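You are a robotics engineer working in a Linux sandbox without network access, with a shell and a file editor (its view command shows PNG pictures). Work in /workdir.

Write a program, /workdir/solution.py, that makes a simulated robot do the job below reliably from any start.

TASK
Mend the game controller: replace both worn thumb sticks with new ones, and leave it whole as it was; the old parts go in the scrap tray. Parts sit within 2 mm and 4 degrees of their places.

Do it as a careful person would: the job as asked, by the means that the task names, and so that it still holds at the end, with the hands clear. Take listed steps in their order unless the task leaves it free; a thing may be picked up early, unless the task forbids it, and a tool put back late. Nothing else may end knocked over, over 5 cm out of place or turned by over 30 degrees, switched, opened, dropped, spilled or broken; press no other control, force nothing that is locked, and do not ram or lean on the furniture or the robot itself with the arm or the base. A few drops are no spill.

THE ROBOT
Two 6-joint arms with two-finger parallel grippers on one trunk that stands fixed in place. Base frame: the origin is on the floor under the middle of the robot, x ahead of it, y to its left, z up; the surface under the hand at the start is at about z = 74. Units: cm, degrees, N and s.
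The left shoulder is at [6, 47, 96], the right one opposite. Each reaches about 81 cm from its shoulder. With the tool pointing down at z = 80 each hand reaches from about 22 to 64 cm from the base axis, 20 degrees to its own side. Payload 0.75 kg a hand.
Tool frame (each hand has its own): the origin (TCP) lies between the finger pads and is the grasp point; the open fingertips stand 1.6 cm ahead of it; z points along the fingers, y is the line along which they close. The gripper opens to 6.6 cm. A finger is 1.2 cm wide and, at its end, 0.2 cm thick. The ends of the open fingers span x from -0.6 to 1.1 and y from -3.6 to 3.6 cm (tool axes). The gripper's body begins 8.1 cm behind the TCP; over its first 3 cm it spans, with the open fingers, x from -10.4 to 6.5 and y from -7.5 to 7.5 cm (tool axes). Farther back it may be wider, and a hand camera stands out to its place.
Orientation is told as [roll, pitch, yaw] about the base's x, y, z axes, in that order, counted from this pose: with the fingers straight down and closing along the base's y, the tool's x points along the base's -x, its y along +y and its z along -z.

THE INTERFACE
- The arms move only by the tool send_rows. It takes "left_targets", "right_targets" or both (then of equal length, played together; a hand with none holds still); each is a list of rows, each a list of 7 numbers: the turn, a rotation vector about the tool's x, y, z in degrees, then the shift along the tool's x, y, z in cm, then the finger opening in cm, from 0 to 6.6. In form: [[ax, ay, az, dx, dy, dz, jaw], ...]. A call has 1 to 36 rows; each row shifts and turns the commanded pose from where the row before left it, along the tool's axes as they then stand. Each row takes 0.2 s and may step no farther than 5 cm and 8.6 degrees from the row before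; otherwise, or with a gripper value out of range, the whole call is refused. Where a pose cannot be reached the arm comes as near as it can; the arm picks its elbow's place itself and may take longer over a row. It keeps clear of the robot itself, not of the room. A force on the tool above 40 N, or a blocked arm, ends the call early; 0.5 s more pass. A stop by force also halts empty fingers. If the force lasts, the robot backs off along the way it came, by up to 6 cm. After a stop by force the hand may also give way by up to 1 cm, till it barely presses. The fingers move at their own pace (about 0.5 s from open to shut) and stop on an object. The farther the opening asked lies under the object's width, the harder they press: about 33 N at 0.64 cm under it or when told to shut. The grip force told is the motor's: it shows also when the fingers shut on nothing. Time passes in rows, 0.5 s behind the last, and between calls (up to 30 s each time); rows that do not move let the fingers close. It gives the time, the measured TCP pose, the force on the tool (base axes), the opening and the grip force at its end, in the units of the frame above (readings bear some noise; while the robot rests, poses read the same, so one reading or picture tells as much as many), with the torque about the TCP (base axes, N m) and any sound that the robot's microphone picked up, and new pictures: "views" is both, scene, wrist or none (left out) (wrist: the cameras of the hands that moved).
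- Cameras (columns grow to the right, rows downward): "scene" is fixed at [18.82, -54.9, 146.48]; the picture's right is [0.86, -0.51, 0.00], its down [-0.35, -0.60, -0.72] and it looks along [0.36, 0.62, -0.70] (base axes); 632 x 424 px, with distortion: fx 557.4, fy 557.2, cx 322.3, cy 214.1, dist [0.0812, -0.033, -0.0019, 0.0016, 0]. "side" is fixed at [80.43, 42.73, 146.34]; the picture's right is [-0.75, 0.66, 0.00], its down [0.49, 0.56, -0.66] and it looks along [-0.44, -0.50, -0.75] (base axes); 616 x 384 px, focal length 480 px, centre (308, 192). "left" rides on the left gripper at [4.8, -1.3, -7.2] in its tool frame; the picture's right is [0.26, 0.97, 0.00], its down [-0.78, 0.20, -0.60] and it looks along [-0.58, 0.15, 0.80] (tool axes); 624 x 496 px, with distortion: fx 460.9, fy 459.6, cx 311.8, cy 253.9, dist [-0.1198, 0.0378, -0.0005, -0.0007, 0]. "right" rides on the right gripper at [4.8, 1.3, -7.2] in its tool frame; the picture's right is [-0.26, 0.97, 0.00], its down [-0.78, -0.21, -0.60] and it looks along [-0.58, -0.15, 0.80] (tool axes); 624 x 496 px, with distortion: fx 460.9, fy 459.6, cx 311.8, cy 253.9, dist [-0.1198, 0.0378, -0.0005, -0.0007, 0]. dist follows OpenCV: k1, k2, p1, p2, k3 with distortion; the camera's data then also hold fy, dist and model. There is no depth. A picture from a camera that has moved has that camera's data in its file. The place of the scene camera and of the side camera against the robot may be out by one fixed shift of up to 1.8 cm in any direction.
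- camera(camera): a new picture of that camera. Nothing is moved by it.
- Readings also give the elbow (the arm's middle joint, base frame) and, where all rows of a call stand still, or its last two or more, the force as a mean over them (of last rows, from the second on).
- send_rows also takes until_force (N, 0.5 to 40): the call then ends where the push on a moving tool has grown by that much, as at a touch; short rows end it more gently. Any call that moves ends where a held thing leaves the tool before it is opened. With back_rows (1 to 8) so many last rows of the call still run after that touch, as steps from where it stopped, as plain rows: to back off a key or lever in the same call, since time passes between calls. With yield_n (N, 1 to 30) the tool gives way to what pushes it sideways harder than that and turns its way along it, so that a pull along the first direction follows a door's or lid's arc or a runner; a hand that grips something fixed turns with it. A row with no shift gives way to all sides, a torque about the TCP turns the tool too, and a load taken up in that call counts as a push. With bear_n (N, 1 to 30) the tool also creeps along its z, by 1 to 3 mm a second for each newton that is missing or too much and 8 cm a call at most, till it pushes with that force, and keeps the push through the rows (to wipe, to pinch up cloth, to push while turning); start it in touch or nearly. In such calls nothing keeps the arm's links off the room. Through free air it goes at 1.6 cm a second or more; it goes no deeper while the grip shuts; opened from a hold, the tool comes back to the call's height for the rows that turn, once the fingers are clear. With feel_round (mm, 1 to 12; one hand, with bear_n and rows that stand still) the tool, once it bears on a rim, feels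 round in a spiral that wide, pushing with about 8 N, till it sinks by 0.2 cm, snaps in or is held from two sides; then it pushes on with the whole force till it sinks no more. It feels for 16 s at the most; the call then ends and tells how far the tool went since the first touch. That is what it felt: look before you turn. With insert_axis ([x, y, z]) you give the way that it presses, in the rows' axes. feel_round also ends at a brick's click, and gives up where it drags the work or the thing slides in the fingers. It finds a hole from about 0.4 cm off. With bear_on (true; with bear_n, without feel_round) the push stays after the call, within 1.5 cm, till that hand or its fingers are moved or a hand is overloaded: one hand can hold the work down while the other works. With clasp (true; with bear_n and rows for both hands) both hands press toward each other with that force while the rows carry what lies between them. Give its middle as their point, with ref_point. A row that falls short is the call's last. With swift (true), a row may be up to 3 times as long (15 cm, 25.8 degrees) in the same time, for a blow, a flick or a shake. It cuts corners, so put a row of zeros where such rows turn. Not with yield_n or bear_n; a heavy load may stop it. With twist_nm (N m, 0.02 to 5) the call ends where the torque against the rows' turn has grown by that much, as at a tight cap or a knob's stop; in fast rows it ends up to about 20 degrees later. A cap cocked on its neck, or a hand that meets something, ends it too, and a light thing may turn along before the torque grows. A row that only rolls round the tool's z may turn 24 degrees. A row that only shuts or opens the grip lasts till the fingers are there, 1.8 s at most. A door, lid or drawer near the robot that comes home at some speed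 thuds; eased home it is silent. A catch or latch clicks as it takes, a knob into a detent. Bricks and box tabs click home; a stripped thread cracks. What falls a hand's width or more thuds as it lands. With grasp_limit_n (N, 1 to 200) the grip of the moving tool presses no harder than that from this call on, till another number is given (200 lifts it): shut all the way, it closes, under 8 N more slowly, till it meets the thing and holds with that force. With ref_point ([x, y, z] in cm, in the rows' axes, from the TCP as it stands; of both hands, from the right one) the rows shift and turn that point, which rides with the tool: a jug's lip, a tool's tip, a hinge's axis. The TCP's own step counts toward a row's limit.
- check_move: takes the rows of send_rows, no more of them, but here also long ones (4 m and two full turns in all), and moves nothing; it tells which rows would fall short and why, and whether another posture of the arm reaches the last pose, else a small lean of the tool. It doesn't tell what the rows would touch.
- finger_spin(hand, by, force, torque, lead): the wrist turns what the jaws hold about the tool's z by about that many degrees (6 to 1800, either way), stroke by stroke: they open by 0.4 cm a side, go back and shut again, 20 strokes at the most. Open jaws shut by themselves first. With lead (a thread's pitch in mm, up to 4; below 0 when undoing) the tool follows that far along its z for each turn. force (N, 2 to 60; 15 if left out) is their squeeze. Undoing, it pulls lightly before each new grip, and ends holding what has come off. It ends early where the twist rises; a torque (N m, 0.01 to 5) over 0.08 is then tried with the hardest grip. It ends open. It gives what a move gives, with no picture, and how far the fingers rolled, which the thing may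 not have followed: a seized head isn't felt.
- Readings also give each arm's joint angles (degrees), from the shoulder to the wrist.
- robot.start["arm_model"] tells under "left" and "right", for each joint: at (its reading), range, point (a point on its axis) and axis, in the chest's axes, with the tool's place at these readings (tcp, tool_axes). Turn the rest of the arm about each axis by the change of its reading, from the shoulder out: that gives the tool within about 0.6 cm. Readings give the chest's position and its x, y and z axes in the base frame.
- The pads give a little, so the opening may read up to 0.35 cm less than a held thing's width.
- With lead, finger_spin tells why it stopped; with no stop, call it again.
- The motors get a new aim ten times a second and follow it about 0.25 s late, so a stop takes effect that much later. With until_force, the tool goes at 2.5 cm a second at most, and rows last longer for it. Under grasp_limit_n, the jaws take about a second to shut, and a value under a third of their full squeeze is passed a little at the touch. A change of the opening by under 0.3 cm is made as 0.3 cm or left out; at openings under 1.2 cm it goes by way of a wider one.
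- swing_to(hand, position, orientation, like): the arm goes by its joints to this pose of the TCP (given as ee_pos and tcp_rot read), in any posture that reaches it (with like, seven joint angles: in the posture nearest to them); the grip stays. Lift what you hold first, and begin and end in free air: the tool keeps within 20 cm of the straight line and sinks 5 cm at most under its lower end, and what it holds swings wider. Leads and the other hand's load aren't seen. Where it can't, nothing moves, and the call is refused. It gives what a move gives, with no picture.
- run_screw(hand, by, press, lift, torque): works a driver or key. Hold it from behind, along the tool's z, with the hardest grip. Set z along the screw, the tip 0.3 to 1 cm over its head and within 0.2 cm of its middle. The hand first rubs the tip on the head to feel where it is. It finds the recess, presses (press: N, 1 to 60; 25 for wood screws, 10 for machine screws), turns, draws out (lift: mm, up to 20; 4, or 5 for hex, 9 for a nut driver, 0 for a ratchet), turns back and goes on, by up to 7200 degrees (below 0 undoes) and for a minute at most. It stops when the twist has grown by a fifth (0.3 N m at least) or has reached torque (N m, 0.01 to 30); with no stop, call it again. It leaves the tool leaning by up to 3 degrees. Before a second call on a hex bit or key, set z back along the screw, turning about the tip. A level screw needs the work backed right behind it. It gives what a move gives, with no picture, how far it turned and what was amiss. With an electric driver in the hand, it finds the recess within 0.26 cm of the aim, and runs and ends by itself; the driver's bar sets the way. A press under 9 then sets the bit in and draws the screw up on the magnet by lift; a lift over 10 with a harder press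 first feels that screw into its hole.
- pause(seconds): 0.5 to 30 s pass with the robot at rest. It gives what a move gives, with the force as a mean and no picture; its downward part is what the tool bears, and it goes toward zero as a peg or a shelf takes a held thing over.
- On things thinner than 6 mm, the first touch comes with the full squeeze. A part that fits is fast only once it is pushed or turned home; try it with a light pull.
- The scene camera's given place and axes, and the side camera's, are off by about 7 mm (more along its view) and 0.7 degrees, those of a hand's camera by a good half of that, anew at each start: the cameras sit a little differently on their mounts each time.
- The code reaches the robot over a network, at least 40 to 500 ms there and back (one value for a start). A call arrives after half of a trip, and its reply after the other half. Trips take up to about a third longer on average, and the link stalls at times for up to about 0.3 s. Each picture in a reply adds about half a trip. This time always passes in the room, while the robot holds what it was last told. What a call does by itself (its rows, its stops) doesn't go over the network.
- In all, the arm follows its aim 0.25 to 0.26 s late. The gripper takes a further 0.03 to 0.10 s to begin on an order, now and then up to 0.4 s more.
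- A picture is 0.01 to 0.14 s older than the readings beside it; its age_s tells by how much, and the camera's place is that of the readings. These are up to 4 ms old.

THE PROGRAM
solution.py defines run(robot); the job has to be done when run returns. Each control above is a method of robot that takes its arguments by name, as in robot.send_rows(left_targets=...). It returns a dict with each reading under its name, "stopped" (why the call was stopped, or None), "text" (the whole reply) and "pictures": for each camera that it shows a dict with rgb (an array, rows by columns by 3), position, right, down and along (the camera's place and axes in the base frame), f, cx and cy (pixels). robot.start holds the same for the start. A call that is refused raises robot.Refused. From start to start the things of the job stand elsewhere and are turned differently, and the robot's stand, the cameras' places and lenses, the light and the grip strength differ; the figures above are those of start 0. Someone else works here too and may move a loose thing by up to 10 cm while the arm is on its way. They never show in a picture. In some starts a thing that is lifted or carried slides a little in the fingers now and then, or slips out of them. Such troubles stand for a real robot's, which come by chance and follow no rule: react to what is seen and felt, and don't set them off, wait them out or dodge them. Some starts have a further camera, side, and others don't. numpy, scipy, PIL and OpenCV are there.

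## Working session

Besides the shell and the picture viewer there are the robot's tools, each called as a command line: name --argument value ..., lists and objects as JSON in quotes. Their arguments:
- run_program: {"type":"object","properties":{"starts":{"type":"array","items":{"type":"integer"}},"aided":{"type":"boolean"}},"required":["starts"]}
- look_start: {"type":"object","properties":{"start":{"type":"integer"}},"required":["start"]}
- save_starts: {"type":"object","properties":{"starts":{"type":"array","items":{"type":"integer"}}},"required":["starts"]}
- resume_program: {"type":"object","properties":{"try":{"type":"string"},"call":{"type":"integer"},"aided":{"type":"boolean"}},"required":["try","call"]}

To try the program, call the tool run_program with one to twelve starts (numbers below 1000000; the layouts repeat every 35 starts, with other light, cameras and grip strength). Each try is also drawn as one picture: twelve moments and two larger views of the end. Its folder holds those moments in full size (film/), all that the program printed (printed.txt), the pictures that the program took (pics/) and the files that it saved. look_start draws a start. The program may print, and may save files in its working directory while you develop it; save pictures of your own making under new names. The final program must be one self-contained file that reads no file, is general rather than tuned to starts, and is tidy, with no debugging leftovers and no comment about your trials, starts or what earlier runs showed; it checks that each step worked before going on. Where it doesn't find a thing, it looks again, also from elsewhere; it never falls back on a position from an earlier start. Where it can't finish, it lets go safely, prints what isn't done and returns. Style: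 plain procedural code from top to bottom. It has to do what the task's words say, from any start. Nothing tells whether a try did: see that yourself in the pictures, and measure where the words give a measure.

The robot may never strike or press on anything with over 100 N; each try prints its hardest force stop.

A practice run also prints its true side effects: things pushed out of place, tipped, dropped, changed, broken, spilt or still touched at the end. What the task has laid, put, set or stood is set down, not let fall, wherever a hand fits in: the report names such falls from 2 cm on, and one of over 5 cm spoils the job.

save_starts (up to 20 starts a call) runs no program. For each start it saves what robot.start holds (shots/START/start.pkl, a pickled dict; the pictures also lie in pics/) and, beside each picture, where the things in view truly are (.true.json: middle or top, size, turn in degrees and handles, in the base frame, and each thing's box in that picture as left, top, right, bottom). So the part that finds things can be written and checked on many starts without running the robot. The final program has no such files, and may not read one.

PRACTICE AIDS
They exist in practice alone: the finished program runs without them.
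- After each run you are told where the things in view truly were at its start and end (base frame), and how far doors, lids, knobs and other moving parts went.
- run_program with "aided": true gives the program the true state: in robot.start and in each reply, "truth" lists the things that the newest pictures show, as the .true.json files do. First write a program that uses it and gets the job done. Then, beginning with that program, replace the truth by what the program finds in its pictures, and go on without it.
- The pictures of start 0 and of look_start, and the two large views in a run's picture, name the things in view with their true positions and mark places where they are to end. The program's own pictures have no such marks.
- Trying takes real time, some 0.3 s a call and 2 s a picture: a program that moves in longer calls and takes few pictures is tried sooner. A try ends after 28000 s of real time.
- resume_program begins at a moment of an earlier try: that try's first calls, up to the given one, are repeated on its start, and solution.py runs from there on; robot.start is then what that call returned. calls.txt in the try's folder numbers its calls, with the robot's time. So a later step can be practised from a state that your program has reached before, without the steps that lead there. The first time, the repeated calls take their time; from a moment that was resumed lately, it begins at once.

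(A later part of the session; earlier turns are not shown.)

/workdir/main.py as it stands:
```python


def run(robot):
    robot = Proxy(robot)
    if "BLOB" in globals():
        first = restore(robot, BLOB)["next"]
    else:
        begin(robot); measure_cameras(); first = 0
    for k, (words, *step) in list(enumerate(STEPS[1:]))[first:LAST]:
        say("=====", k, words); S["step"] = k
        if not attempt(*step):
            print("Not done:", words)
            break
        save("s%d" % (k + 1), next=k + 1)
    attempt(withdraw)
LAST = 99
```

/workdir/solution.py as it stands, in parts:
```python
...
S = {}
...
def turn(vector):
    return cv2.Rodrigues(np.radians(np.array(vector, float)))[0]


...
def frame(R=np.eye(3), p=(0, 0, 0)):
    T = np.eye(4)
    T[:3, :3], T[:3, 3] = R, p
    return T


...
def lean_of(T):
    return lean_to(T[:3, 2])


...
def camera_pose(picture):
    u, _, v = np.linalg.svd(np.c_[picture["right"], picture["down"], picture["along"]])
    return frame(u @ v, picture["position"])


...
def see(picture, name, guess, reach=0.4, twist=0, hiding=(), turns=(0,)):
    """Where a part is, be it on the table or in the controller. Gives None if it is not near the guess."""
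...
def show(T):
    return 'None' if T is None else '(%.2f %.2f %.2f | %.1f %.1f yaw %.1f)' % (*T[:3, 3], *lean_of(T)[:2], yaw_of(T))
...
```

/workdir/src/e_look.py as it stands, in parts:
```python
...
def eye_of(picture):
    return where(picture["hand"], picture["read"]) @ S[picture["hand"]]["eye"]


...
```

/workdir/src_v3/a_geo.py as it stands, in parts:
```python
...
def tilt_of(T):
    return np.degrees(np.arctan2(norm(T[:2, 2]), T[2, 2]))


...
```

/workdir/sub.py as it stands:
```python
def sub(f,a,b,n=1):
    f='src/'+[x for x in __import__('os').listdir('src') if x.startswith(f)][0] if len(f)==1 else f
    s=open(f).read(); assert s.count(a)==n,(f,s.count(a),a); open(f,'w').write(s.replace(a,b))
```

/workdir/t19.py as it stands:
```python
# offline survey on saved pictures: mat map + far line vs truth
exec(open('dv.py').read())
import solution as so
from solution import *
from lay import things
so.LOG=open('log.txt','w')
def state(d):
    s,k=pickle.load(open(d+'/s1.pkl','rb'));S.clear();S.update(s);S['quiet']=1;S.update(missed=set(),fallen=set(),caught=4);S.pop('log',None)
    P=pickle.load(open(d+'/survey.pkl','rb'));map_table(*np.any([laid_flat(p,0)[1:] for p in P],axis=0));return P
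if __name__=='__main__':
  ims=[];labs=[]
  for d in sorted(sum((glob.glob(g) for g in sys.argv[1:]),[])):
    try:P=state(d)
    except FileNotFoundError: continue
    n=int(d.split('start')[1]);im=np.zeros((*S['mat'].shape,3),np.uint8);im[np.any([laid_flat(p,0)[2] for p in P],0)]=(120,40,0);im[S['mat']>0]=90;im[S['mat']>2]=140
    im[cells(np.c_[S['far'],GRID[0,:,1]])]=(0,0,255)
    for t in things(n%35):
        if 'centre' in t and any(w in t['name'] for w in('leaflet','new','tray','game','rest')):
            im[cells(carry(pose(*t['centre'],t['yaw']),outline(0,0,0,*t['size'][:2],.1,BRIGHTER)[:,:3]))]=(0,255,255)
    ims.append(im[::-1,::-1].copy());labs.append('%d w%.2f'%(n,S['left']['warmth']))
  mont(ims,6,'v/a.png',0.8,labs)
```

```bash
cd /workdir; sed -n 1,12p runs/048_start131/log.txt | cut -c1-200; grep -n "see#.* r " runs/048_start131/log.txt | head -20 | cut -c1-220; sed -n 262,304p runs/048_start131/log.txt | cut -c1-220
```

```text
FINGERS 108 108 [-4.34 -0.88  8.65]
FINGERS 108 108 [-4.12  1.46  8.45]
===== 0 find the parts
  t=6.1 r (39.95 -14.11 101.99 | 31.9 6.0 yaw -80.0) F [7.1, 4.2, 0.9] jaw 6.59 lag [-0.   -0.05  0.47]
      miss [-0.05 -0.11 -0.01] sag [ 0.15  0.01 -0.11 -0.27 -0.08  0.22]
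  t=8.7 r (49.91 -17.66 101.56 | 34.8 2.1 yaw -78.5) F [-7.7, -2.9, -2.4] jaw 6.59 lag [ 0.25  0.29 -0.04]
      miss [-0.05 -0.26 -0.44] sag [ 0.32 -0.08 -0.33 -0.47 -0.16  0.47]
  t=11.0 r (50.04 -28.00 101.99 | 32.1 5.4 yaw -80.3) F [8.8, 1.9, 0.9] jaw 6.59 lag [-0.13 -0.01  0.68]
      miss [ 0.04  0.   -0.01] sag [ 0.4  -0.03 -0.33 -0.68 -0.    0.5 ]
  t=13.9 r (33.92 -34.92 99.01 | 20.1 3.2 yaw -79.9) F [5.7, 1.6, 1.3] jaw 6.59 lag [ 0.03 -0.21  0.21]
      miss [-0.08  0.08  0.01] sag [ 0.44  0.11 -0.51 -0.86  0.13  0.5 ]
  t=19.4 l (43.98 35.88 101.97 | -31.9 5.8 yaw 79.8) F [7.7, -0.2, 1.4] jaw 6.59 lag [-0.1   0.18  0.39]
26:  see#1 r tray 202/208 (44.36 -8.58 72.74 | -1.4 -1.7 yaw 87.9) hand in it (-6.38 3.32 29.22 | 8.8 -33.1 yaw -168.2)
27:  see#2 r tray 215/252 (43.70 -7.73 72.64 | -7.3 3.2 yaw 178.7) hand in it (-4.95 13.43 27.73 | -42.9 -1.3 yaw 103.8)
133:  see#44 r controller 98/322 168/300 256/286 (40.44 15.60 75.71 | 7.0 -4.4 yaw -102.5) hand in it (6.82 -5.61 9.08 | 34.3 12.2 yaw 104.4)
136:  see#45 r controller 134/188 132/188 133/188 (39.78 15.31 75.42 | 7.0 -3.9 yaw -101.9) hand in it (5.96 -6.71 4.49 | 37.8 19.0 yaw 101.0)
139:  see#46 r controller 131/181 133/183 135/183 (39.63 15.05 75.33 | 7.1 -3.7 yaw -102.5) hand in it (5.66 -6.11 2.34 | 36.8 19.4 yaw 102.4)
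268:  see#60 r board 52/132 58/146 56/146 (42.35 15.95 73.78 | 7.6 3.7 yaw -104.8) hand in it (8.07 -8.81 9.86 | 41.6 14.7 yaw 105.5)
269:  see#61 r board 62/175 60/164 66/183 (43.43 15.47 73.85 | -0.2 -13.6 yaw -108.2) hand in it (8.72 -6.04 11.93 | 22.8 17.3 yaw 104.5)
270:  see#62 r board 53/166 54/164 55/166 (42.34 15.85 74.63 | 6.4 -10.1 yaw -103.5) hand in it (7.38 -6.65 11.13 | 28.6 10.8 yaw 102.4)
271:  see#63 r board 64/144 67/144 66/143 (42.05 16.24 73.22 | 10.7 17.1 yaw -104.8) hand in it (8.39 -10.63 8.12 | 54.8 16.7 yaw 108.1)
299:  see#64 r board 51/176 52/168 62/180 (43.19 15.78 74.10 | 4.4 -12.9 yaw -105.0) hand in it (7.90 -6.83 11.84 | 24.8 12.4 yaw 102.8)
300:  see#65 r board 50/174 57/170 55/166 (43.14 15.54 74.00 | -1.9 -12.9 yaw -112.2) hand in it (9.53 -5.47 11.22 | 21.3 20.5 yaw 107.7)
301:  see#66 r board 61/169 54/156 56/159 (42.82 15.72 74.31 | 5.4 -11.7 yaw -104.4) hand in it (7.61 -6.90 11.45 | 26.3 11.7 yaw 102.6)
302:  see#67 r board 18/123 24/136 23/133 (45.01 15.75 72.37 | 2.2 4.0 yaw -98.9) hand in it (8.25 -12.45 10.17 | 42.2 14.8 yaw 97.3)
330:  see#68 r board 39/149 51/174 49/169 (43.09 15.63 74.03 | -3.8 -12.1 yaw -113.8) hand in it (9.88 -5.10 10.81 | 21.4 23.4 yaw 108.7)
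331:  see#69 r board 34/148 51/160 50/170 (42.91 15.80 74.21 | 1.3 -11.9 yaw -108.7) hand in it (8.65 -6.04 11.13 | 24.7 17.4 yaw 105.4)
332:  see#70 r board 99/229 55/176 57/178 (42.08 15.62 74.54 | 2.3 -5.4 yaw -108.2) hand in it (8.42 -6.59 9.80 | 31.1 18.6 yaw 105.9)
333:  see#71 r board 22/135 24/137 23/133 (44.70 15.80 72.53 | 1.6 6.0 yaw -99.4) hand in it (8.32 -12.24 9.51 | 44.5 16.5 yaw 97.9)
361:  see#72 r board 103/258 65/166 56/161 (41.96 15.59 74.67 | 0.9 -3.8 yaw -110.0) hand in it (8.98 -6.62 9.23 | 31.6 20.7 yaw 107.6)
362:  see#73 r board 40/162 61/163 57/166 (43.18 15.57 74.05 | -2.4 -12.7 yaw -112.7) hand in it (9.62 -5.57 11.07 | 21.6 21.2 yaw 108.4)
363:  see#74 r board 85/231 63/155 57/151 (42.62 15.71 74.49 | 7.0 -11.2 yaw -103.0) hand in it (7.02 -7.20 11.27 | 27.8 9.8 yaw 102.2)
===== 2 take the retainer off
WORK (40.99 13.29 74.38 | 0.1 -0.4 yaw -103.5) -> (40.99 13.29 74.38 | 0.1 -0.4 yaw -103.5) 0.2654198638956391
  t=265.3 l (33.84 35.05 99.08 | -20.0 3.0 yaw 80.0) F [6.2, -0.8, 1.7] jaw 6.59 lag [-0.14 -0.13  0.19]
      miss [-0.16  0.05  0.08] sag [-0.14 -0.07 -0.38  0.17  0.39 -0.27]
  t=271.5 r (32.40 9.11 83.47 | 9.6 -40.5 yaw -2.5) F [-2.1, -10.0, 1.3] jaw 5.47 lag [-0.05  0.27 -0.33]
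      miss [-0.32  0.03  0.16] sag [ 0.27 -0.06 -0.13 -0.25  0.08  0.24]
  see#60 r board 52/132 58/146 56/146 (42.35 15.95 73.78 | 7.6 3.7 yaw -104.8) hand in it (8.07 -8.81 9.86 | 41.6 14.7 yaw 105.5)
  see#61 r board 62/175 60/164 66/183 (43.43 15.47 73.85 | -0.2 -13.6 yaw -108.2) hand in it (8.72 -6.04 11.93 | 22.8 17.3 yaw 104.5)
  see#62 r board 53/166 54/164 55/166 (42.34 15.85 74.63 | 6.4 -10.1 yaw -103.5) hand in it (7.38 -6.65 11.13 | 28.6 10.8 yaw 102.4)
  see#63 r board 64/144 67/144 66/143 (42.05 16.24 73.22 | 10.7 17.1 yaw -104.8) hand in it (8.39 -10.63 8.12 | 54.8 16.7 yaw 108.1)
TROUBLE the controller is not where it was
   TRUTH game controller [38.4, 14.1, 75.1] -104.0 0 [74.0, 76.1]
   TRUTH new thumb stick [35.1, 34.5, 75.3] -160.0 0 [74.0, 76.5]
   TRUTH new thumb stick [48.8, 8.5, 75.3] -132.0 0 [74.0, 76.5]
   TRUTH stick retainer [40.4, 13.5, 75.7] -104.0 0 [75.3, 76.1]
   TRUTH controller faceplate [45.5, 26.8, 74.6] 166.0 0 [74.0, 75.3]
   TRUTH worn thumb stick [41.0, 15.8, 76.6] -104.0 0 [75.3, 77.8]
   TRUTH worn thumb stick [39.8, 11.3, 76.6] -104.0 0 [75.3, 77.8]
   TRUTH scrap None -90.0 None None
   TRUTH scrap tray [43.8, -7.0, 75.4] -90.0 0 [74.0, 76.8]
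   TRUTH flat battery [36.8, 56.0, 75.4] -90.0 0 [75.1, 75.6]
   TRUTH phone frame [27.6, 56.0, 75.4] -90.0 0 [75.1, 75.7]
   TRUTH large parts rest [36.8, 56.0, 74.9] -90.0 0 [74.0, 75.8]
   TRUTH phone back shell [46.0, 56.0, 75.5] -90.0 0 [75.1, 75.9]
   TRUTH controller leaflet [66.9, 22.2, 87.3] -91.0 0 [74.0, 100.5]
   TRUTH cloth tray [36.8, -30.0, 75.1] -90.0 0 [74.0, 76.2]
  t=280.9 r (33.72 -34.95 98.88 | 20.7 3.9 yaw -79.4) F [5.3, 0.7, 0.2] jaw 6.59 lag [ 0.02 -0.06  0.38]
      miss [-0.28  0.05 -0.12] sag [ 0.46  0.03 -0.41 -0.65  0.07  0.64]
  t=283.7 l (40.82 19.28 101.80 | -31.2 5.7 yaw 80.2) F [-6.3, 3.0, -3.1] jaw 6.59 lag [ 0.13 -0.34  0.34]
      miss [-0.17 -0.01 -0.2 ] sag [-0.05 -0.02 -0.54  0.07  0.39 -0.15]
   FALLEN board 0.86 (40.64 13.15 75.14 | 2.6 0.1 yaw -103.7)
   TRUTH controller faceplate [45.5, 26.8, 74.6] 166.0 0 [74.0, 75.3]
WORK (40.64 13.15 74.00 | -0.0 0.0 yaw -103.7) -> (40.64 13.15 74.00 | -0.0 0.0 yaw -103.7) 0.23292464898309362
  t=311.6 l (33.97 34.96 99.07 | -20.2 2.8 yaw 79.9) F [7.1, -1.5, 1.5] jaw 6.59 lag [-0.04  0.23  0.2 ]
      miss [-0.03 -0.04  0.07] sag [-0.12  0.21 -0.76  0.25  0.63 -0.36]
  t=317.8 r (32.17 9.11 83.22 | 9.8 -40.2 yaw -2.7) F [-2.0, -10.9, 1.3] jaw 5.47 lag [-0.06  0.34 -0.33]
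      miss [-0.25  0.14  0.22] sag [ 0.35  0.2  -0.61 -0.54  0.22  0.28]
  see#64 r board 51/176 52/168 62/180 (43.19 15.78 74.10 | 4.4 -12.9 yaw -105.0) hand in it (7.90 -6.83 11.84 | 24.8 12.4 yaw 102.8)
  see#65 r board 50/174 57/170 55/166 (43.14 15.54 74.00 | -1.9 -12.9 yaw -112.2) hand in it (9.53 -5.47 11.22 | 21.3 20.5 yaw 107.7)
  see#66 r board 61/169 54/156 56/159 (42.82 15.72 74.31 | 5.4 -11.7 yaw -104.4) hand in it (7.61 -6.90 11.45 | 26.3 11.7 yaw 102.6)
  see#67 r board 18/123 24/136 23/133 (45.01 15.75 72.37 | 2.2 4.0 yaw -98.9) hand in it (8.25 -12.45 10.17 | 42.2 14.8 yaw 97.3)
TROUBLE the controller is not where it was
   TRUTH game controller [38.4, 14.1, 75.1] -104.0 0 [74.0, 76.1]
```

View /workdir/runs/048_start131/see002_tray.jpg

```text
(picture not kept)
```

```bash
cd /workdir; for d in runs/04[3-8]*; do echo $d; grep -h "see#.* r " $d/log.txt 2>/dev/null | head -7 | cut -c1-130; done | head -230
```

```text
runs/043_start129
runs/044_start129
runs/045_start129
runs/046_start129
runs/047_start129
runs/048_start130
  see#1 r controller 0/229 0/229 0/229 (53.02 -35.30 74.00 | 0.0 0.0 yaw 4.0) hand in it (-11.53 22.21 27.98 | 32.5 3.9 yaw -84.0)
  see#2 r controller 0/253 0/253 0/253 (54.42 -33.70 74.00 | 0.0 0.0 yaw -176.0) hand in it (13.04 -20.71 27.98 | -32.5 -3.9 yaw 9
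  see#3 r tray 122/143 (60.18 -16.31 74.16 | 12.3 3.0 yaw 88.9) hand in it (4.41 11.75 26.41 | -0.2 -22.5 yaw -166.8)
  see#4 r tray 140/145 (60.07 -16.59 74.09 | -0.2 -2.2 yaw 89.9) hand in it (-0.97 9.08 27.80 | 4.1 -35.0 yaw -169.2)
  see#46 r controller 293/314 (49.72 12.38 74.16 | 0.8 -0.7 yaw -87.3) hand in it (6.10 -6.89 8.66 | 37.4 14.8 yaw 97.7)
  see#47 r controller 149/178 (49.60 12.22 73.94 | -0.1 -0.1 yaw -87.6) hand in it (6.26 -7.58 4.29 | 36.8 19.5 yaw 102.1)
  see#48 r controller 135/173 135/173 135/173 (49.70 12.20 73.98 | 0.1 0.2 yaw -88.1) hand in it (6.27 -6.00 2.18 | 36.6 18.8 yaw 
runs/048_start131
  see#1 r tray 202/208 (44.36 -8.58 72.74 | -1.4 -1.7 yaw 87.9) hand in it (-6.38 3.32 29.22 | 8.8 -33.1 yaw -168.2)
  see#2 r tray 215/252 (43.70 -7.73 72.64 | -7.3 3.2 yaw 178.7) hand in it (-4.95 13.43 27.73 | -42.9 -1.3 yaw 103.8)
  see#44 r controller 98/322 168/300 256/286 (40.44 15.60 75.71 | 7.0 -4.4 yaw -102.5) hand in it (6.82 -5.61 9.08 | 34.3 12.2 yaw
  see#45 r controller 134/188 132/188 133/188 (39.78 15.31 75.42 | 7.0 -3.9 yaw -101.9) hand in it (5.96 -6.71 4.49 | 37.8 19.0 ya
  see#46 r controller 131/181 133/183 135/183 (39.63 15.05 75.33 | 7.1 -3.7 yaw -102.5) hand in it (5.66 -6.11 2.34 | 36.8 19.4 ya
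  see#60 r board 52/132 58/146 56/146 (42.35 15.95 73.78 | 7.6 3.7 yaw -104.8) hand in it (8.07 -8.81 9.86 | 41.6 14.7 yaw 105.5)
  see#61 r board 62/175 60/164 66/183 (43.43 15.47 73.85 | -0.2 -13.6 yaw -108.2) hand in it (8.72 -6.04 11.93 | 22.8 17.3 yaw 104
runs/048_start132
  see#1 r controller 72/295 71/282 71/282 (26.12 -31.97 75.02 | -2.0 -0.7 yaw 88.2) hand in it (17.41 -13.59 27.41 | 7.5 -33.5 yaw
  see#2 r controller 72/293 71/280 73/292 (26.12 -31.97 75.02 | -2.0 -0.7 yaw -91.8) hand in it (-17.41 13.59 27.41 | -7.5 33.5 ya
  see#3 r controller 15/350 14/350 13/350 (35.93 -31.75 74.36 | -0.8 1.0 yaw 22.3) hand in it (9.85 14.70 27.93 | 31.9 -7.8 yaw -1
  see#4 r controller 15/350 14/350 12/350 (35.93 -31.75 74.36 | -0.8 1.0 yaw -157.7) hand in it (-9.85 -14.70 27.93 | -31.9 7.8 ya
  see#5 r tray 144/144 (47.49 -16.16 74.27 | 0.9 1.6 yaw 86.7) hand in it (2.08 8.49 27.45 | 6.1 -30.4 yaw -166.4)
  see#6 r tray 252/252 (48.43 -15.85 75.00 | 2.3 1.5 yaw 177.0) hand in it (-0.90 0.57 26.62 | -32.1 -1.9 yaw 105.2)
  see#46 r controller 271/295 (40.91 0.97 73.69 | 0.9 0.7 yaw -102.3) hand in it (4.31 -7.39 9.38 | 37.7 18.6 yaw 103.0)
runs/048_start133
  see#1 r controller 0/324 0/324 0/324 (40.16 -35.14 74.00 | -0.0 0.0 yaw -2.9) hand in it (9.00 18.12 27.62 | 34.4 4.1 yaw -75.8)
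  see#2 r controller 0/324 0/324 0/324 (40.16 -35.14 74.00 | -0.0 0.0 yaw 177.1) hand in it (-9.00 -18.12 27.62 | -34.4 -4.1 yaw 1
  see#3 r tray 195/195 (44.18 -17.77 73.96 | -1.7 -0.3 yaw 3.3) hand in it (-3.92 3.18 28.18 | 34.0 3.8 yaw -83.4)
  see#4 r tray 249/249 (43.92 -17.79 73.80 | -0.7 -0.6 yaw 3.2) hand in it (6.43 -0.40 27.75 | 36.4 1.0 yaw -82.1)
  see#5 r tray 202/208 (42.85 -17.22 73.81 | -0.6 -2.9 yaw 93.3) hand in it (-11.69 -7.99 27.46 | 6.8 -34.5 yaw -174.4)
  see#43 r controller 291/322 (40.39 5.45 74.19 | -0.8 -0.2 yaw -88.7) hand in it (5.85 -7.87 8.79 | 38.0 17.2 yaw 98.1)
  see#44 r controller 138/169 (40.45 5.68 74.34 | 0.1 -0.3 yaw -88.9) hand in it (6.46 -7.49 4.37 | 36.5 19.1 yaw 101.7)
runs/048_start134
  see#1 r controller 198/350 199/350 199/350 (40.68 -7.62 74.76 | 0.0 2.3 yaw 81.0) hand in it (-6.63 0.66 27.09 | 8.6 -30.7 yaw -
  see#2 r controller 334/350 (40.70 -7.64 74.79 | -0.8 1.9 yaw -99.0) hand in it (6.97 -0.43 26.97 | -9.1 31.4 yaw 19.6)
  see#3 r controller 185/336 185/336 186/336 (41.32 -7.40 75.45 | 0.0 8.0 yaw 82.1) hand in it (-9.40 -6.47 26.97 | -0.8 -35.6 yaw
  see#4 r controller 305/333 (41.40 -7.25 75.12 | 1.2 1.3 yaw -98.6) hand in it (8.45 9.51 26.73 | -5.2 33.5 yaw 20.3)
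  see#5 r tray 207/216 (48.86 -26.92 74.12 | 6.6 -0.2 yaw 90.1) hand in it (15.98 8.69 26.13 | 4.1 -24.8 yaw -169.9)
  see#6 r tray 251/252 (49.00 -28.34 74.89 | -0.6 0.0 yaw 89.9) hand in it (10.43 -1.12 26.66 | 0.8 -31.4 yaw -168.4)
  see#7 r tray 252/252 (49.11 -27.92 74.53 | -1.9 0.4 yaw 180.0) hand in it (-0.69 0.88 27.36 | -29.8 -3.5 yaw 100.5)
runs/048_start135
  see#1 r controller 199/350 200/350 200/350 (35.69 -5.76 72.88 | -4.0 1.1 yaw 102.7) hand in it (-10.76 -1.29 28.56 | -3.2 -35.7 
  see#2 r controller 332/350 (35.72 -5.77 72.95 | -4.6 0.2 yaw -77.1) hand in it (11.11 1.62 28.34 | 2.6 36.4 yaw -2.2)
  see#3 r controller 179/350 177/350 178/350 (35.95 -4.80 74.26 | -3.1 3.1 yaw 103.1) hand in it (-16.47 -9.13 27.17 | -9.7 -39.0 
  see#4 r controller 325/350 (35.54 -4.29 73.42 | -2.4 0.8 yaw -77.1) hand in it (16.98 10.57 27.64 | 7.6 38.8 yaw -1.5)
  see#5 r tray 173/173 (48.65 -22.10 73.31 | 0.9 -0.5 yaw 89.5) hand in it (8.55 8.57 28.65 | 6.0 -34.3 yaw -169.0)
  see#6 r tray 252/252 (48.09 -22.13 73.34 | -0.3 1.2 yaw 179.2) hand in it (-1.30 -4.70 28.15 | -38.1 -1.4 yaw 102.4)
  see#7 r tray 245/252 (48.36 -22.37 72.46 | -0.7 1.2 yaw 179.3) hand in it (-0.99 6.17 29.13 | -35.9 -4.3 yaw 101.5)
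```

```bash
cd /workdir; ls runs/048_start131/pics | grep right | head -40; cat runs/048_start131/pics/$(ls runs/048_start131/pics | grep right.json | tail -1); cat mk.sh fin.sh; head -30 t20.py; sed -n 128,150p runs/048_start131/log.txt | cut -c1-200
```

```text
000_right.json
000_right.png
002_right.json
002_right.png
005_right.json
005_right.png
007_right.json
007_right.png
009_right.json
009_right.png
085_right.json
085_right.png
087_right.json
087_right.png
089_right.json
089_right.png
161_right.json
161_right.png
170_right.json
170_right.png
179_right.json
179_right.png
187_right.json
187_right.png
195_right.json
195_right.png
203_right.json
203_right.png
211_right.json
211_right.png
{"position": [23.05, 10.1, 87.24], "right": [0.1751, 0.9486, 0.2638], "down": [0.2161, -0.2984, 0.9297], "along": [0.9606, -0.1058, -0.2571], "f": 460.9, "cx": 311.8, "cy": 253.9, "fy": 459.6, "dist": [-0.1198, 0.0378, -0.0005, -0.0007, 0], "model": "radial", "age_s": 0.087}#!/bin/bash
# mk.sh main.py [state.pkl] : dev build
cd /workdir
cat src/[a-y]_*.py src/z_dev.py $1 > solution.py
if [ -n "$2" ]; then python3 - "$2" >> solution.py <<'P'
import sys,pickle,base64
s,k=pickle.load(open(sys.argv[1],'rb'));s.pop('log',None)
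print('BLOB=%r'%base64.b64encode(pickle.dumps((s,k))))
P
fi
python3 -c "import solution"
#!/bin/bash
# clean build
cd /workdir
cat src/[a-y]_*.py | grep -v '#DEV' > solution.py
python3 -c "import solution" && python3 -m pyflakes solution.py 2>/dev/null; wc -l solution.py
# offline dry run of the planner: t20.py [-v] run dirs
from t19 import *
import time
V='-v' in sys.argv
log=[];J={}
def slack(h,G):
    sp,a,_=posture(h,frame(S[h]['tilt'].T@G[:3,:3],G[:3,3]))
    v=dict(span=60.6-sp,j1=(-8.8-a[1])/2.5,j3=(130-abs(a[3]))/8,j4=a[4]/8,j4h=(126-a[4])/5,j5=(175-abs(a[5]))/8);k=min(v,key=v.get);return v[k],k
def put(h,G): S[h]['read']=S[h]['aim']=frame(S[h]['tilt'].T@G[:3,:3],G[:3,3])
def fmove(h,*path,step=0,touching=False,flowing=False):
    G=where(h)
    if not S[h].get('load') and J[h]!=3.0: J[h]=S[h]['jaw'] or J[h]
    for t in path:
        way=between(h,G,t,2)
        for G in way:
            v,k=slack(h,G);pts=carry(G,hand_points(round(J[h],1)))
            c=min((clearance(carry(inv(L),pts)@turn([28.8,0,0]).T,[(np.eye(4),box(-19,19,0,1,0,30))]) for L in LEAF),default=9)
            o=HANDS[h=='left'];c2=clearance(pts,[(where(o),B) for B in hand_boxes(3)])
            for key,val in ((k,v),('leaf',c),('arm',c2)):
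                if val<0.8 and val<WORST.get((STEP,h,key),9): WORST[STEP,h,key]=val
        ROWS[0]+=len(way)
        if len(way)>35 and G[2,3]<90: WORST[STEP,h,'long']=len(way)
    put(h,G);return ''
def fjaw(h,j):
    S[h]['jaw']=j;J[h]=j
    if j==0: J[h]=3.0 if S['holding'] and h=='right' else GRIP[kind_of(LASTN[0])][2]
def ffind(h,n,g,*a,**k):
    LASTN[0]=n
    if n not in S['fitted']: S['lying'][n]=g
    return g
  see#43 l controller 220/226 (40.88 13.07 74.30 | -0.0 -0.2 yaw -101.9) hand in it (-0.23 -0.23 4.94 | -0.0 -19.5 yaw -179.7)
  t=114.1 l (33.59 34.86 99.15 | -20.3 3.4 yaw 79.5) F [-0.4, -1.6, -3.8] jaw 6.59 lag [0.3  0.01 0.52]
      miss [-0.41 -0.14  0.15] sag [-0.17 -0.23  0.02 -0.43 -0.12  0.1 ]
  t=120.5 r (32.83 9.11 83.49 | 10.6 -40.8 yaw -0.3) F [-2.0, -6.9, 0.7] jaw 5.51 lag [-0.22  0.06 -0.28]
      miss [0.06 0.46 0.19] sag [ 0.29 -0.23 -0.11 -0.46 -0.12  0.47]
  see#44 r controller 98/322 168/300 256/286 (40.44 15.60 75.71 | 7.0 -4.4 yaw -102.5) hand in it (6.82 -5.61 9.08 | 34.3 12.2 yaw 104.4)
  t=122.5 r (31.72 10.39 78.80 | 16.6 -45.2 yaw -3.2) F [0.4, -0.1, 2.0] jaw 5.51 lag [-0.54 -0.15 -0.75]
      miss [0.2  0.33 0.42] sag [ 0.3  -0.25  0.13 -0.2  -0.12  0.44]
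  see#45 r controller 134/188 132/188 133/188 (39.78 15.31 75.42 | 7.0 -3.9 yaw -101.9) hand in it (5.96 -6.71 4.49 | 37.8 19.0 yaw 101.0)
  t=123.9 r (32.32 10.62 76.66 | 17.0 -44.3 yaw -2.4) F [-2.0, -9.3, 2.5] jaw 5.51 lag [ 0.08 -0.03 -0.37]
      miss [-0.34  0.3   0.19] sag [ 0.12 -0.24  0.15  0.04 -0.11  0.25]
  see#46 r controller 131/181 133/183 135/183 (39.63 15.05 75.33 | 7.1 -3.7 yaw -102.5) hand in it (5.66 -6.11 2.34 | 36.8 19.4 yaw 102.4)
  t=125.7 r (33.31 10.77 75.45 | 16.4 -43.9 yaw -3.0) F [-2.7, -8.1, 3.1] jaw 5.51 lag [ 0.1  -0.16 -0.37]
      miss [-0.17  0.26  0.07] sag [ 0.03 -0.31  0.34  0.01 -0.13  0.38]
  t=126.7 r (33.44 10.68 75.42 | 16.4 -43.9 yaw -3.2) F [0.9, 6.3, -2.7] jaw 5.51 lag [ 0.12 -0.1   0.51]
      miss [-0.04  0.17  0.05] sag [ 0.01 -0.35  0.45  0.01 -0.09  0.43]
  t=128.1 r (33.46 10.58 75.42 | 16.0 -44.0 yaw -3.5) F [-0.4, -1.1, -0.3] jaw 2.99 lag [ 0.09 -0.    0.51]
  t=129.5 r (33.45 10.59 75.38 | 16.4 -43.8 yaw -3.3) F [0.3, 6.1, 15.2] jaw 2.99 lag [-0.66 -1.73 -3.48]
  t=132.9 l (39.19 14.32 81.53 | -12.2 0.7 yaw 76.9) F [-4.6, 4.9, 1.0] jaw 6.59 lag [-0.1  -0.43  0.1 ]
      miss [-0.01  0.07 -0.24] sag [-0.16 -0.32 -0.03 -0.48 -0.02  0.  ]
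  see#47 l controller 63/175 161/167 (40.81 13.18 74.31 | 0.0 -0.7 yaw -103.9) hand in it (-0.74 -1.76 7.24 | 1.7 -12.2 yaw -179.1)
PARK plate (45.50 31.00 74.29 | -0.0 0.0 yaw -103.9) 1.0873678526185806
  t=135.3 l (40.70 13.11 81.09 | -19.3 4.9 yaw 76.6) F [-5.9, 3.3, 1.1] jaw 6.59 lag [ 0.12 -0.16  0.13]
```

```bash
cd /workdir; cat > t40.py <<'E'
# offline: the right hand's first view of the opened controller under tilt and place errors
import sys, json, pickle, os, numpy as np, cv2
os.chdir('/workdir'); from solution import *
d='runs/048_start131/'
s,k=pickle.load(open(d+'s2.pkl','rb')); S.update(s); S['quiet']=True; S['offline']=True
import solution; solution.say=lambda *a:None
sv=pickle.load(open(d+'survey.pkl','rb'))[0]
mount=inv(sv['read'])@camera_pose(sv)
def load(n):
    p=json.load(open(d+'pics/%s_right.json'%n)); p['rgb']=cv2.imread(d+'pics/%s_right.png'%n)[:,:,::-1].copy()
    p.update(hand='right',read=camera_pose(p)@inv(mount),jaw=5.47); return p
bad=S['right']['tilt'].copy(); print('tilt',lean_of(frame(bad)))
good=turn([-7,4,0])@bad; print('good',lean_of(frame(good)))
W=S['lying']['controller']
for nm,tl in (('bad',bad),('I',np.eye(3)),('good',good)):
    for n in ('161','170','179'):
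        S['right']['tilt']=tl.copy(); p=load(n)
        T=see(p,'controller',W,2.5,8); print(nm,n,show(T),lean_of(frame(S['right']['tilt'])))
E
./mk.sh main.py; time python3 t40.py
```

```text
tilt [ 4.74 -0.79  0.  ]
good [-2.25  3.21  0.  ]
bad 161 None [ 4.74 -0.79  0.  ]
bad 170 None [ 4.74 -0.79  0.  ]
bad 179 None [ 4.74 -0.79  0.  ]
I 161 (40.10 14.77 74.54 | 0.0 0.0 yaw -103.9) [-2.24  2.98  0.  ]
I 170 (40.08 14.74 74.53 | -0.0 -0.0 yaw -103.8) [-2.3   3.02  0.  ]
I 179 (40.06 14.78 74.55 | 0.0 -0.0 yaw -103.9) [-2.22  2.95  0.  ]
good 161 (40.10 14.76 74.54 | 0.0 -0.0 yaw -104.0) [-2.25  3.01  0.  ]
good 170 (40.09 14.73 74.53 | 0.0 -0.0 yaw -103.9) [-2.29  3.01  0.  ]
good 179 (40.06 14.77 74.55 | 0.0 -0.0 yaw -104.0) [-2.21  2.96  0.  ]
real	0m7.971s
user	0m7.605s
sys	0m0.634s
```

```bash
cd /workdir; python3 - <<'E'
from sub import sub
sub('e','''    if kind in ("controller", "board", "tray") and not askew and good > 140 and tilt_of(T) < 8:
        arm, before = S[picture["hand"]], inv(eye_of(picture)) @ T
        arm["tilt"] = turn(-lean_of(T) * min(1, 22 / norm(before[:3, 3]))) @ arm["tilt"]
        T = eye_of(picture) @ before
    return T
''','''    arm, before = S[picture["hand"]], inv(eye_of(picture)) @ T
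    telling = good > 140 and not askew and (kind in ("controller", "board") or kind == "tray" and score > 0.94)
    if telling and min(tilt_of(T), tilt_of(turn(-lean_of(T)) @ arm["tilt"])) < 8:
        arm["tilt"] = turn(-lean_of(T) * min(1, 22 / norm(before[:3, 3]))) @ arm["tilt"]
    return eye_of(picture) @ before
''')
E
./mk.sh main.py; grep -n -B22 -A12 "TROUBLE the retainer was not" runs/048_start130/log.txt | cut -c1-200
```

```text
241-  t=207.9 l (37.98 21.94 74.34 | -17.7 10.1 yaw 57.8) F [-2.3, 1.6, 4.9] jaw 5.32 lag [-0.05  0.46 -0.54]
242-  t=209.0 l (37.99 21.95 74.18 | -17.8 10.1 yaw 58.0) F [-4.4, 2.5, 12.5] jaw 5.32 lag [-0.05  0.45 -0.88]
243-  t=210.0 l (37.99 21.95 74.17 | -17.8 10.1 yaw 58.0) F [-2.8, 1.4, 7.7] jaw 5.32 lag [-0.05  0.45 -0.53]
244-  t=211.3 l (37.91 21.99 74.03 | -17.7 10.4 yaw 57.9) F [-3.2, 0.3, 2.9] jaw 6.58 lag [ 0.02  0.41 -0.38]
245-  t=212.7 l (38.11 22.01 74.89 | -18.0 10.1 yaw 57.9) F [3.5, -2.8, -4.3] jaw 6.61 lag [0.07 0.36 0.54]
246-      miss [ 0.12  0.06 -0.08] sag [ 0.17 -0.26  0.24  0.12 -0.02  0.08]
247-  t=214.9 l (37.80 22.08 78.76 | -17.5 10.3 yaw 57.4) F [-1.4, 0.4, -4.5] jaw 6.61 lag [ 0.44 -0.29  0.64]
248-      miss [-0.19  0.13  0.09] sag [ 0.2  -0.14  0.14 -0.05 -0.13  0.04]
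249-  see#63 l plate 272/272 (37.94 21.98 73.66 | -0.4 1.5 yaw -122.0) hand in it (0.09 -0.26 5.09 | 1.5 -19.3 yaw 179.3)
250-SAVED s2 t 214.9
251-===== 2 take the retainer off
252-PARK retainer (53.00 26.50 73.75 | -0.0 0.0 yaw -122.9) 0.6612557160157246
253-  t=217.9 l (49.96 11.94 80.13 | -19.6 1.3 yaw 87.6) F [-7.0, 5.7, 1.1] jaw 5.0 lag [-0.1  -0.37 -0.18]
254-      miss [ 0.03  0.35 -0.31] sag [ 0.1  -0.23  0.14 -0.05 -0.13  0.04]
255-  see#64 l retainer 157/158 (49.94 11.58 75.11 | -0.0 0.4 yaw -92.7) hand in it (-0.36 -0.04 5.02 | -0.0 -19.6 yaw -179.8)
256-  t=220.4 l (49.95 11.44 77.54 | -19.7 1.3 yaw 87.1) F [1.4, -0.6, 3.0] jaw 5.0 lag [-0.07  0.63 -0.59]
257-      miss [-0.   -0.13 -0.11] sag [ 0.1  -0.23  0.14 -0.05 -0.13  0.04]
258-  see#65 l retainer 152/157 (49.94 11.54 75.09 | -0.0 0.7 yaw -92.9) hand in it (0.10 -0.02 2.45 | 0.4 -19.7 yaw 179.9)
259-  t=223.0 l (49.87 11.67 75.29 | -19.8 1.9 yaw 87.1) F [-1.1, 0.3, 3.2] jaw 5.0 lag [-0.02  0.46 -0.49]
260-      miss [-0.07  0.13 -0.15] sag [ 0.1  -0.23  0.14 -0.05 -0.13  0.04]
261-  t=228.9 l (49.78 11.58 75.25 | -19.9 2.0 yaw 87.3) F [-1.5, 0.1, 4.8] jaw 3.88 lag [ 0.07  0.55 -0.45] heard: pop
262-   GRASPED retainer 3.88 (-0.03 -0.17 0.16 | -0.3 -19.9 yaw -180.0)
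263:TROUBLE the retainer was not gripped
264-   TRUTH game controller [48.3, 11.7, 75.1] -91.0 1 [73.9, 76.2]
265-   TRUTH new thumb stick [46.7, 29.6, 75.3] 61.0 0 [74.0, 76.5]
266-   TRUTH new thumb stick [58.2, 15.9, 75.3] 90.0 0 [74.0, 76.5]
267-   TRUTH stick retainer [50.1, 11.7, 75.7] -91.0 1 [75.3, 76.2]
268-   TRUTH controller faceplate [38.4, 22.0, 74.6] -119.0 0 [74.0, 75.3]
269-   TRUTH worn thumb stick [50.4, 13.9, 76.6] -91.0 1 [75.3, 77.9]
270-   TRUTH worn thumb stick [50.3, 9.3, 76.6] -91.0 1 [75.3, 77.9]
271-   TRUTH scrap None -90.0 None None
272-   TRUTH scrap tray [58.8, -17.0, 75.4] -90.0 0 [74.0, 76.8]
273-   TRUTH controller leaflet [83.5, 10.3, 87.3] -92.0 0 [74.0, 100.5]
274-   TRUTH flat battery [51.8, 46.0, 75.4] -90.0 0 [75.1, 75.6]
275-   TRUTH large parts rest [51.8, 46.0, 74.9] -90.0 0 [74.0, 75.8]
```

run_program --starts '[131,164,136,137,138,139]' --aided true

```text
start 131: the program ran to its end; ended at 640 s after 395 calls; force stops 0; side effects: none; picture: runs/049_start131/film.png
truly, at the start (base frame, cm): game controller middle [37.5, 17.9, 75.1], turned -132.0 degrees; new thumb stick middle [35.1, 34.5, 75.3], turned -160.0 degrees; new thumb stick middle [40.2, 4.3, 75.3], turned 171.0 degrees; controller faceplate middle [39.2, 16.3, 76.1], turned -132.0 degrees; worn thumb stick middle [40.6, 18.2, 76.6], turned -132.0 degrees; worn thumb stick middle [37.5, 14.8, 76.6], turned -132.0 degrees; scrap top [43.8, -7.0, 74.4], turned -90.0 degrees; scrap tray middle [43.8, -7.0, 75.4], turned -90.0 degrees; flat battery middle [36.8, 56.0, 75.4], turned -90.0 degrees; phone frame middle [27.6, 56.0, 75.4], turned -90.0 degrees; large parts rest middle [36.8, 56.0, 74.9], turned -90.0 degrees; phone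 back shell middle [46.0, 56.0, 75.5], turned -90.0 degrees; cloth tray middle [36.8, -30.0, 75.1], turned -90.0 degrees; controller leaflet middle [66.9, 22.2, 87.3], turned -91.0 degrees
truly, at the end (base frame, cm): game controller middle [38.4, 15.3, 75.1], turned -103.0 degrees; new thumb stick middle [35.1, 34.5, 75.3], turned -160.0 degrees; new thumb stick middle [54.3, 6.1, 75.3], turned -169.0 degrees; stick retainer middle [51.5, 23.3, 74.4], turned -104.0 degrees; controller faceplate middle [45.3, 32.1, 74.6], turned -104.0 degrees; worn thumb stick middle [52.8, 8.5, 75.3], turned -88.0 degrees; worn thumb stick middle [51.6, 2.4, 75.3], turned -88.0 degrees; scrap top [43.8, -7.0, 74.4], turned -90.0 degrees; cloth tray middle [36.8, -30.0, 75.1], turned -90.0 degrees; flat battery middle [36.8, 56.0, 75.4], turned -90.0 degrees; phone frame middle [27.6, 56.0, 75.4], turned -90.0 degrees; large parts rest middle [36.8, 56.0, 74.9], turned -90.0 degrees; phone back shell middle [46.0, 56.0, 75.5], turned -90.0 degrees; controller leaflet middle [66.9, 22.2, 87.3], turned -91.0 degrees; scrap tray middle [43.8, -7.0, 75.4], turned -90.0 degrees
Trouble: the new 1 is not where it was.
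Trouble: the new 1 was not found.
Trouble: the new 1 was not found.
Trouble: the new 1 was not found.
Trouble: the new 1 was not found.
Trouble: the new 1 was not found.
Trouble: the new 1 was not found.
Not done: put the new 1 on

start 164: the program ran to its end; ended at 998 s after 479 calls; force stops 0; side effects: none; picture: runs/049_start164/film.png
truly, at the start (base frame, cm): game controller middle [38.7, 10.4, 75.1], turned -127.0 degrees; new thumb stick middle [50.8, 0.0, 75.3], turned -79.0 degrees; new thumb stick middle [51.8, 27.4, 75.3], turned -31.0 degrees; stick retainer middle [40.3, 9.2, 75.7], turned -127.0 degrees; controller faceplate middle [40.6, 9.0, 76.1], turned -127.0 degrees; worn thumb stick middle [41.7, 11.0, 76.6], turned -127.0 degrees; worn thumb stick middle [39.0, 7.3, 76.6], turned -127.0 degrees; scrap top [38.7, -10.4, 74.4], turned 154.0 degrees; flat battery middle [36.8, 41.0, 75.4], turned -90.0 degrees; large parts rest middle [36.8, 41.0, 74.9], turned -90.0 degrees; phone frame middle [27.6, 41.0, 75.4], turned -90.0 degrees; phone back shell middle [46.0, 41.0, 75.5], turned -90.0 degrees; scrap tray middle [38.7, -10.4, 75.4], turned 154.0 degrees
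truly, at the end (base frame, cm): game controller middle [38.1, 10.4, 75.1], turned -128.0 degrees; new thumb stick middle [38.3, 7.3, 76.6], turned -128.0 degrees; new thumb stick middle [41.1, 10.9, 76.6], turned 52.0 degrees; stick retainer middle [39.7, 9.1, 75.7], turned -128.0 degrees; controller faceplate middle [39.9, 8.9, 76.1], turned -128.0 degrees; worn thumb stick middle [39.4, -12.8, 75.7], turned 155.0 degrees; worn thumb stick middle [37.8, -8.3, 75.7], turned -116.0 degrees; scrap top [38.7, -10.4, 74.4], turned 154.0 degrees; flat battery middle [36.8, 41.0, 75.4], turned -90.0 degrees; phone frame middle [27.6, 41.0, 75.4], turned -90.0 degrees; large parts rest middle [36.8, 41.0, 74.9], turned -90.0 degrees; cloth tray middle [36.8, -45.0, 75.1], turned -90.0 degrees; phone back shell middle [46.0, 41.0, 75.5], turned -90.0 degrees; scrap tray middle [38.7, -10.4, 75.4], turned 154.0 degrees; phone leaflet middle [64.7, 61.5, 87.3], turned -90.0 degrees
Trouble: the worn 2 does not come loose.

start 136: the program ran to its end; ended at 661 s after 399 calls; force stops 0; side effects: none; picture: runs/049_start136/film.png
truly, at the start (base frame, cm): game controller middle [33.3, 16.9, 75.1], turned -32.0 degrees; new thumb stick middle [36.6, 29.7, 75.3], turned -20.0 degrees; new thumb stick middle [46.5, 21.5, 75.3], turned -84.0 degrees; stick retainer middle [34.4, 18.7, 75.7], turned -32.0 degrees; controller faceplate middle [34.6, 18.9, 76.1], turned -32.0 degrees; worn thumb stick middle [32.5, 19.9, 76.6], turned -32.0 degrees; worn thumb stick middle [36.4, 17.4, 76.6], turned -32.0 degrees; scrap top [43.8, -12.0, 74.4], turned -90.0 degrees; flat battery middle [36.8, 51.0, 75.4], turned -90.0 degrees; phone frame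 middle [27.6, 51.0, 75.4], turned -90.0 degrees; large parts rest middle [36.8, 51.0, 74.9], turned -90.0 degrees; phone back shell middle [46.0, 51.0, 75.5], turned -90.0 degrees; scrap tray middle [43.8, -12.0, 75.4], turned -90.0 degrees; controller leaflet middle [65.4, 12.5, 87.3], turned -90.0 degrees
truly, at the end (base frame, cm): game controller middle [33.2, 16.9, 75.1], turned -32.0 degrees; new thumb stick middle [32.3, 19.9, 76.6], turned 148.0 degrees; new thumb stick middle [36.2, 17.5, 76.6], turned -32.0 degrees; stick retainer middle [34.3, 18.7, 75.7], turned -32.0 degrees; controller faceplate middle [34.4, 18.9, 76.1], turned -32.0 degrees; worn thumb stick middle [41.4, -9.2, 75.7], turned -134.0 degrees; worn thumb stick middle [45.9, -9.0, 75.7], turned -89.0 degrees; scrap top [43.8, -11.9, 74.4], turned -90.0 degrees; cloth tray middle [36.8, -35.0, 75.1], turned -90.0 degrees; flat battery middle [36.8, 51.0, 75.4], turned -90.0 degrees; phone frame middle [27.6, 51.0, 75.4], turned -90.0 degrees; large parts rest middle [36.8, 51.0, 74.9], turned -90.0 degrees; phone back shell middle [46.0, 51.0, 75.5], turned -90.0 degrees; scrap tray middle [43.8, -11.9, 75.4], turned -90.0 degrees; controller leaflet middle [65.4, 12.5, 87.3], turned -90.0 degrees
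Trouble: the new 2 is not where it was.

start 137: the program ran to its end; ended at 725 s after 461 calls; force stops 0; side effects: none; picture: runs/049_start137/film.png
truly, at the start (base frame, cm): game controller middle [35.1, 3.0, 75.1], turned -77.0 degrees; new thumb stick middle [45.7, -8.8, 75.3], turned -91.0 degrees; new thumb stick middle [44.1, 15.1, 75.3], turned 115.0 degrees; stick retainer middle [37.2, 3.5, 75.7], turned -77.0 degrees; controller faceplate middle [37.4, 3.5, 76.1], turned -77.0 degrees; worn thumb stick middle [36.6, 5.7, 76.6], turned -77.0 degrees; worn thumb stick middle [37.7, 1.2, 76.6], turned -77.0 degrees; scrap top [43.8, -27.0, 74.4], turned -90.0 degrees; scrap tray middle [43.8, -27.0, 75.4], turned -90.0 degrees; phone frame middle [27.6, 36.0, 75.4], turned -90.0 degrees; flat battery middle [36.8, 36.0, 75.4], turned -90.0 degrees; large parts rest middle [36.8, 36.0, 74.9], turned -90.0 degrees; controller leaflet middle [64.6, -15.5, 87.3], turned -84.0 degrees
truly, at the end (base frame, cm): game controller middle [36.5, 2.7, 75.1], turned -75.0 degrees; new thumb stick middle [39.1, 1.0, 76.6], turned -74.0 degrees; new thumb stick middle [37.9, 5.5, 76.6], turned 106.0 degrees; stick retainer middle [38.5, 3.2, 75.7], turned -74.0 degrees; controller faceplate middle [38.8, 3.3, 76.1], turned -75.0 degrees; worn thumb stick middle [45.8, -24.6, 75.7], turned 180.0 degrees; worn thumb stick middle [41.5, -29.4, 75.7], turned 1.0 degrees; scrap top [43.8, -27.0, 74.4], turned -90.0 degrees; flat battery middle [36.8, 36.0, 75.4], turned -90.0 degrees; phone frame middle [27.6, 36.0, 75.4], turned -90.0 degrees; large parts rest middle [36.8, 36.0, 74.9], turned -90.0 degrees; phone back shell middle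 [46.0, 36.0, 75.5], turned -90.0 degrees; scrap tray middle [43.8, -27.0, 75.4], turned -90.0 degrees; cloth tray middle [36.8, -50.0, 75.1], turned -90.0 degrees; controller leaflet middle [64.6, -15.5, 87.3], turned -84.0 degrees; phone leaflet middle [64.7, 56.5, 87.3], turned -90.0 degrees
Trouble: the plate slipped out of the fingers.
Trouble: the retainer is not where it was.

start 138: the program ran to its end; ended at 1002 s after 509 calls; force stops 0; side effects: none; picture: runs/049_start138/film.png
truly, at the start (base frame, cm): game controller middle [43.4, 1.6, 75.1], turned -81.0 degrees; new thumb stick middle [49.4, 16.6, 75.3], turned 12.0 degrees; new thumb stick middle [51.5, 24.8, 75.3], turned -54.0 degrees; stick retainer middle [45.5, 1.9, 75.7], turned -81.0 degrees; controller faceplate middle [45.8, 2.0, 76.1], turned -81.0 degrees; worn thumb stick middle [45.1, 4.2, 76.6], turned -81.0 degrees; worn thumb stick middle [45.9, -0.3, 76.6], turned -81.0 degrees; scrap top [48.8, -22.0, 74.4], turned -90.0 degrees; scrap tray middle [48.8, -22.0, 75.4], turned -90.0 degrees; phone frame middle [32.6, 41.0, 75.4], turned -90.0 degrees; flat battery middle [41.8, 41.0, 75.4], turned -90.0 degrees; large parts rest middle [41.8, 41.0, 74.9], turned -90.0 degrees; phone back shell middle [51.0, 41.0, 75.5], turned -90.0 degrees; controller leaflet middle [72.1, 2.8, 87.3], turned -78.0 degrees
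truly, at the end (base frame, cm): game controller middle [43.3, 0.9, 75.1], turned -81.0 degrees; new thumb stick middle [45.7, -1.1, 76.6], turned 99.0 degrees; new thumb stick middle [45.0, 3.5, 76.6], turned -80.0 degrees; stick retainer middle [45.3, 1.2, 75.7], turned -80.0 degrees; controller faceplate middle [45.6, 1.2, 76.1], turned -81.0 degrees; worn thumb stick middle [50.6, -23.7, 75.7], turned -180.0 degrees; worn thumb stick middle [46.4, -18.7, 75.7], turned -180.0 degrees; scrap top [48.8, -22.0, 74.4], turned -90.0 degrees; phone frame middle [32.6, 41.0, 75.4], turned -90.0 degrees; flat battery middle [41.8, 41.0, 75.4], turned -90.0 degrees; cloth tray middle [41.8, -45.0, 75.1], turned -90.0 degrees; large parts rest middle [41.8, 41.0, 74.9], turned -90.0 degrees; phone back shell middle [51.0, 41.0, 75.5], turned -90.0 degrees; scrap tray middle [48.8, -22.0, 75.4], turned -90.0 degrees

start 139: the program ran to its end; ended at 991 s after 483 calls; force stops 0; side effects: none; picture: runs/049_start139/film.png
truly, at the start (base frame, cm): game controller middle [32.6, 8.8, 75.1], turned -67.0 degrees; new thumb stick middle [39.2, -7.4, 75.3], turned 84.0 degrees; new thumb stick middle [53.6, 23.7, 75.3], turned 48.0 degrees; stick retainer middle [34.5, 9.6, 75.7], turned -67.0 degrees; controller faceplate middle [34.8, 9.7, 76.1], turned -67.0 degrees; worn thumb stick middle [33.6, 11.7, 76.6], turned -67.0 degrees; worn thumb stick middle [35.4, 7.5, 76.6], turned -67.0 degrees; scrap top [48.8, -22.0, 74.4], turned -90.0 degrees; flat battery middle [41.8, 41.0, 75.4], turned -90.0 degrees; phone frame middle [32.6, 41.0, 75.4], turned -90.0 degrees; large parts rest middle [41.8, 41.0, 74.9], turned -90.0 degrees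; phone back shell middle [51.0, 41.0, 75.5], turned -90.0 degrees; scrap tray middle [48.8, -22.0, 75.4], turned -90.0 degrees
truly, at the end (base frame, cm): game controller middle [31.9, 9.2, 75.1], turned -70.0 degrees; new thumb stick middle [33.1, 12.1, 76.6], turned 111.0 degrees; new thumb stick middle [34.7, 7.8, 76.6], turned 110.0 degrees; stick retainer middle [33.9, 10.0, 75.7], turned -70.0 degrees; controller faceplate middle [34.2, 10.1, 76.1], turned -70.0 degrees; worn thumb stick middle [47.5, -20.1, 75.7], turned 135.0 degrees; worn thumb stick middle [51.1, -24.4, 75.7], turned -180.0 degrees; scrap top [48.8, -22.0, 74.4], turned -90.0 degrees; phone frame middle [32.6, 41.0, 75.4], turned -90.0 degrees; flat battery middle [41.8, 41.0, 75.4], turned -90.0 degrees; large parts rest middle [41.8, 41.0, 74.9], turned -90.0 degrees; cloth tray middle [41.8, -45.0, 75.1], turned -90.0 degrees; phone back shell middle [51.0, 41.0, 75.5], turned -90.0 degrees; scrap tray middle [48.8, -22.0, 75.4], turned -90.0 degrees
```

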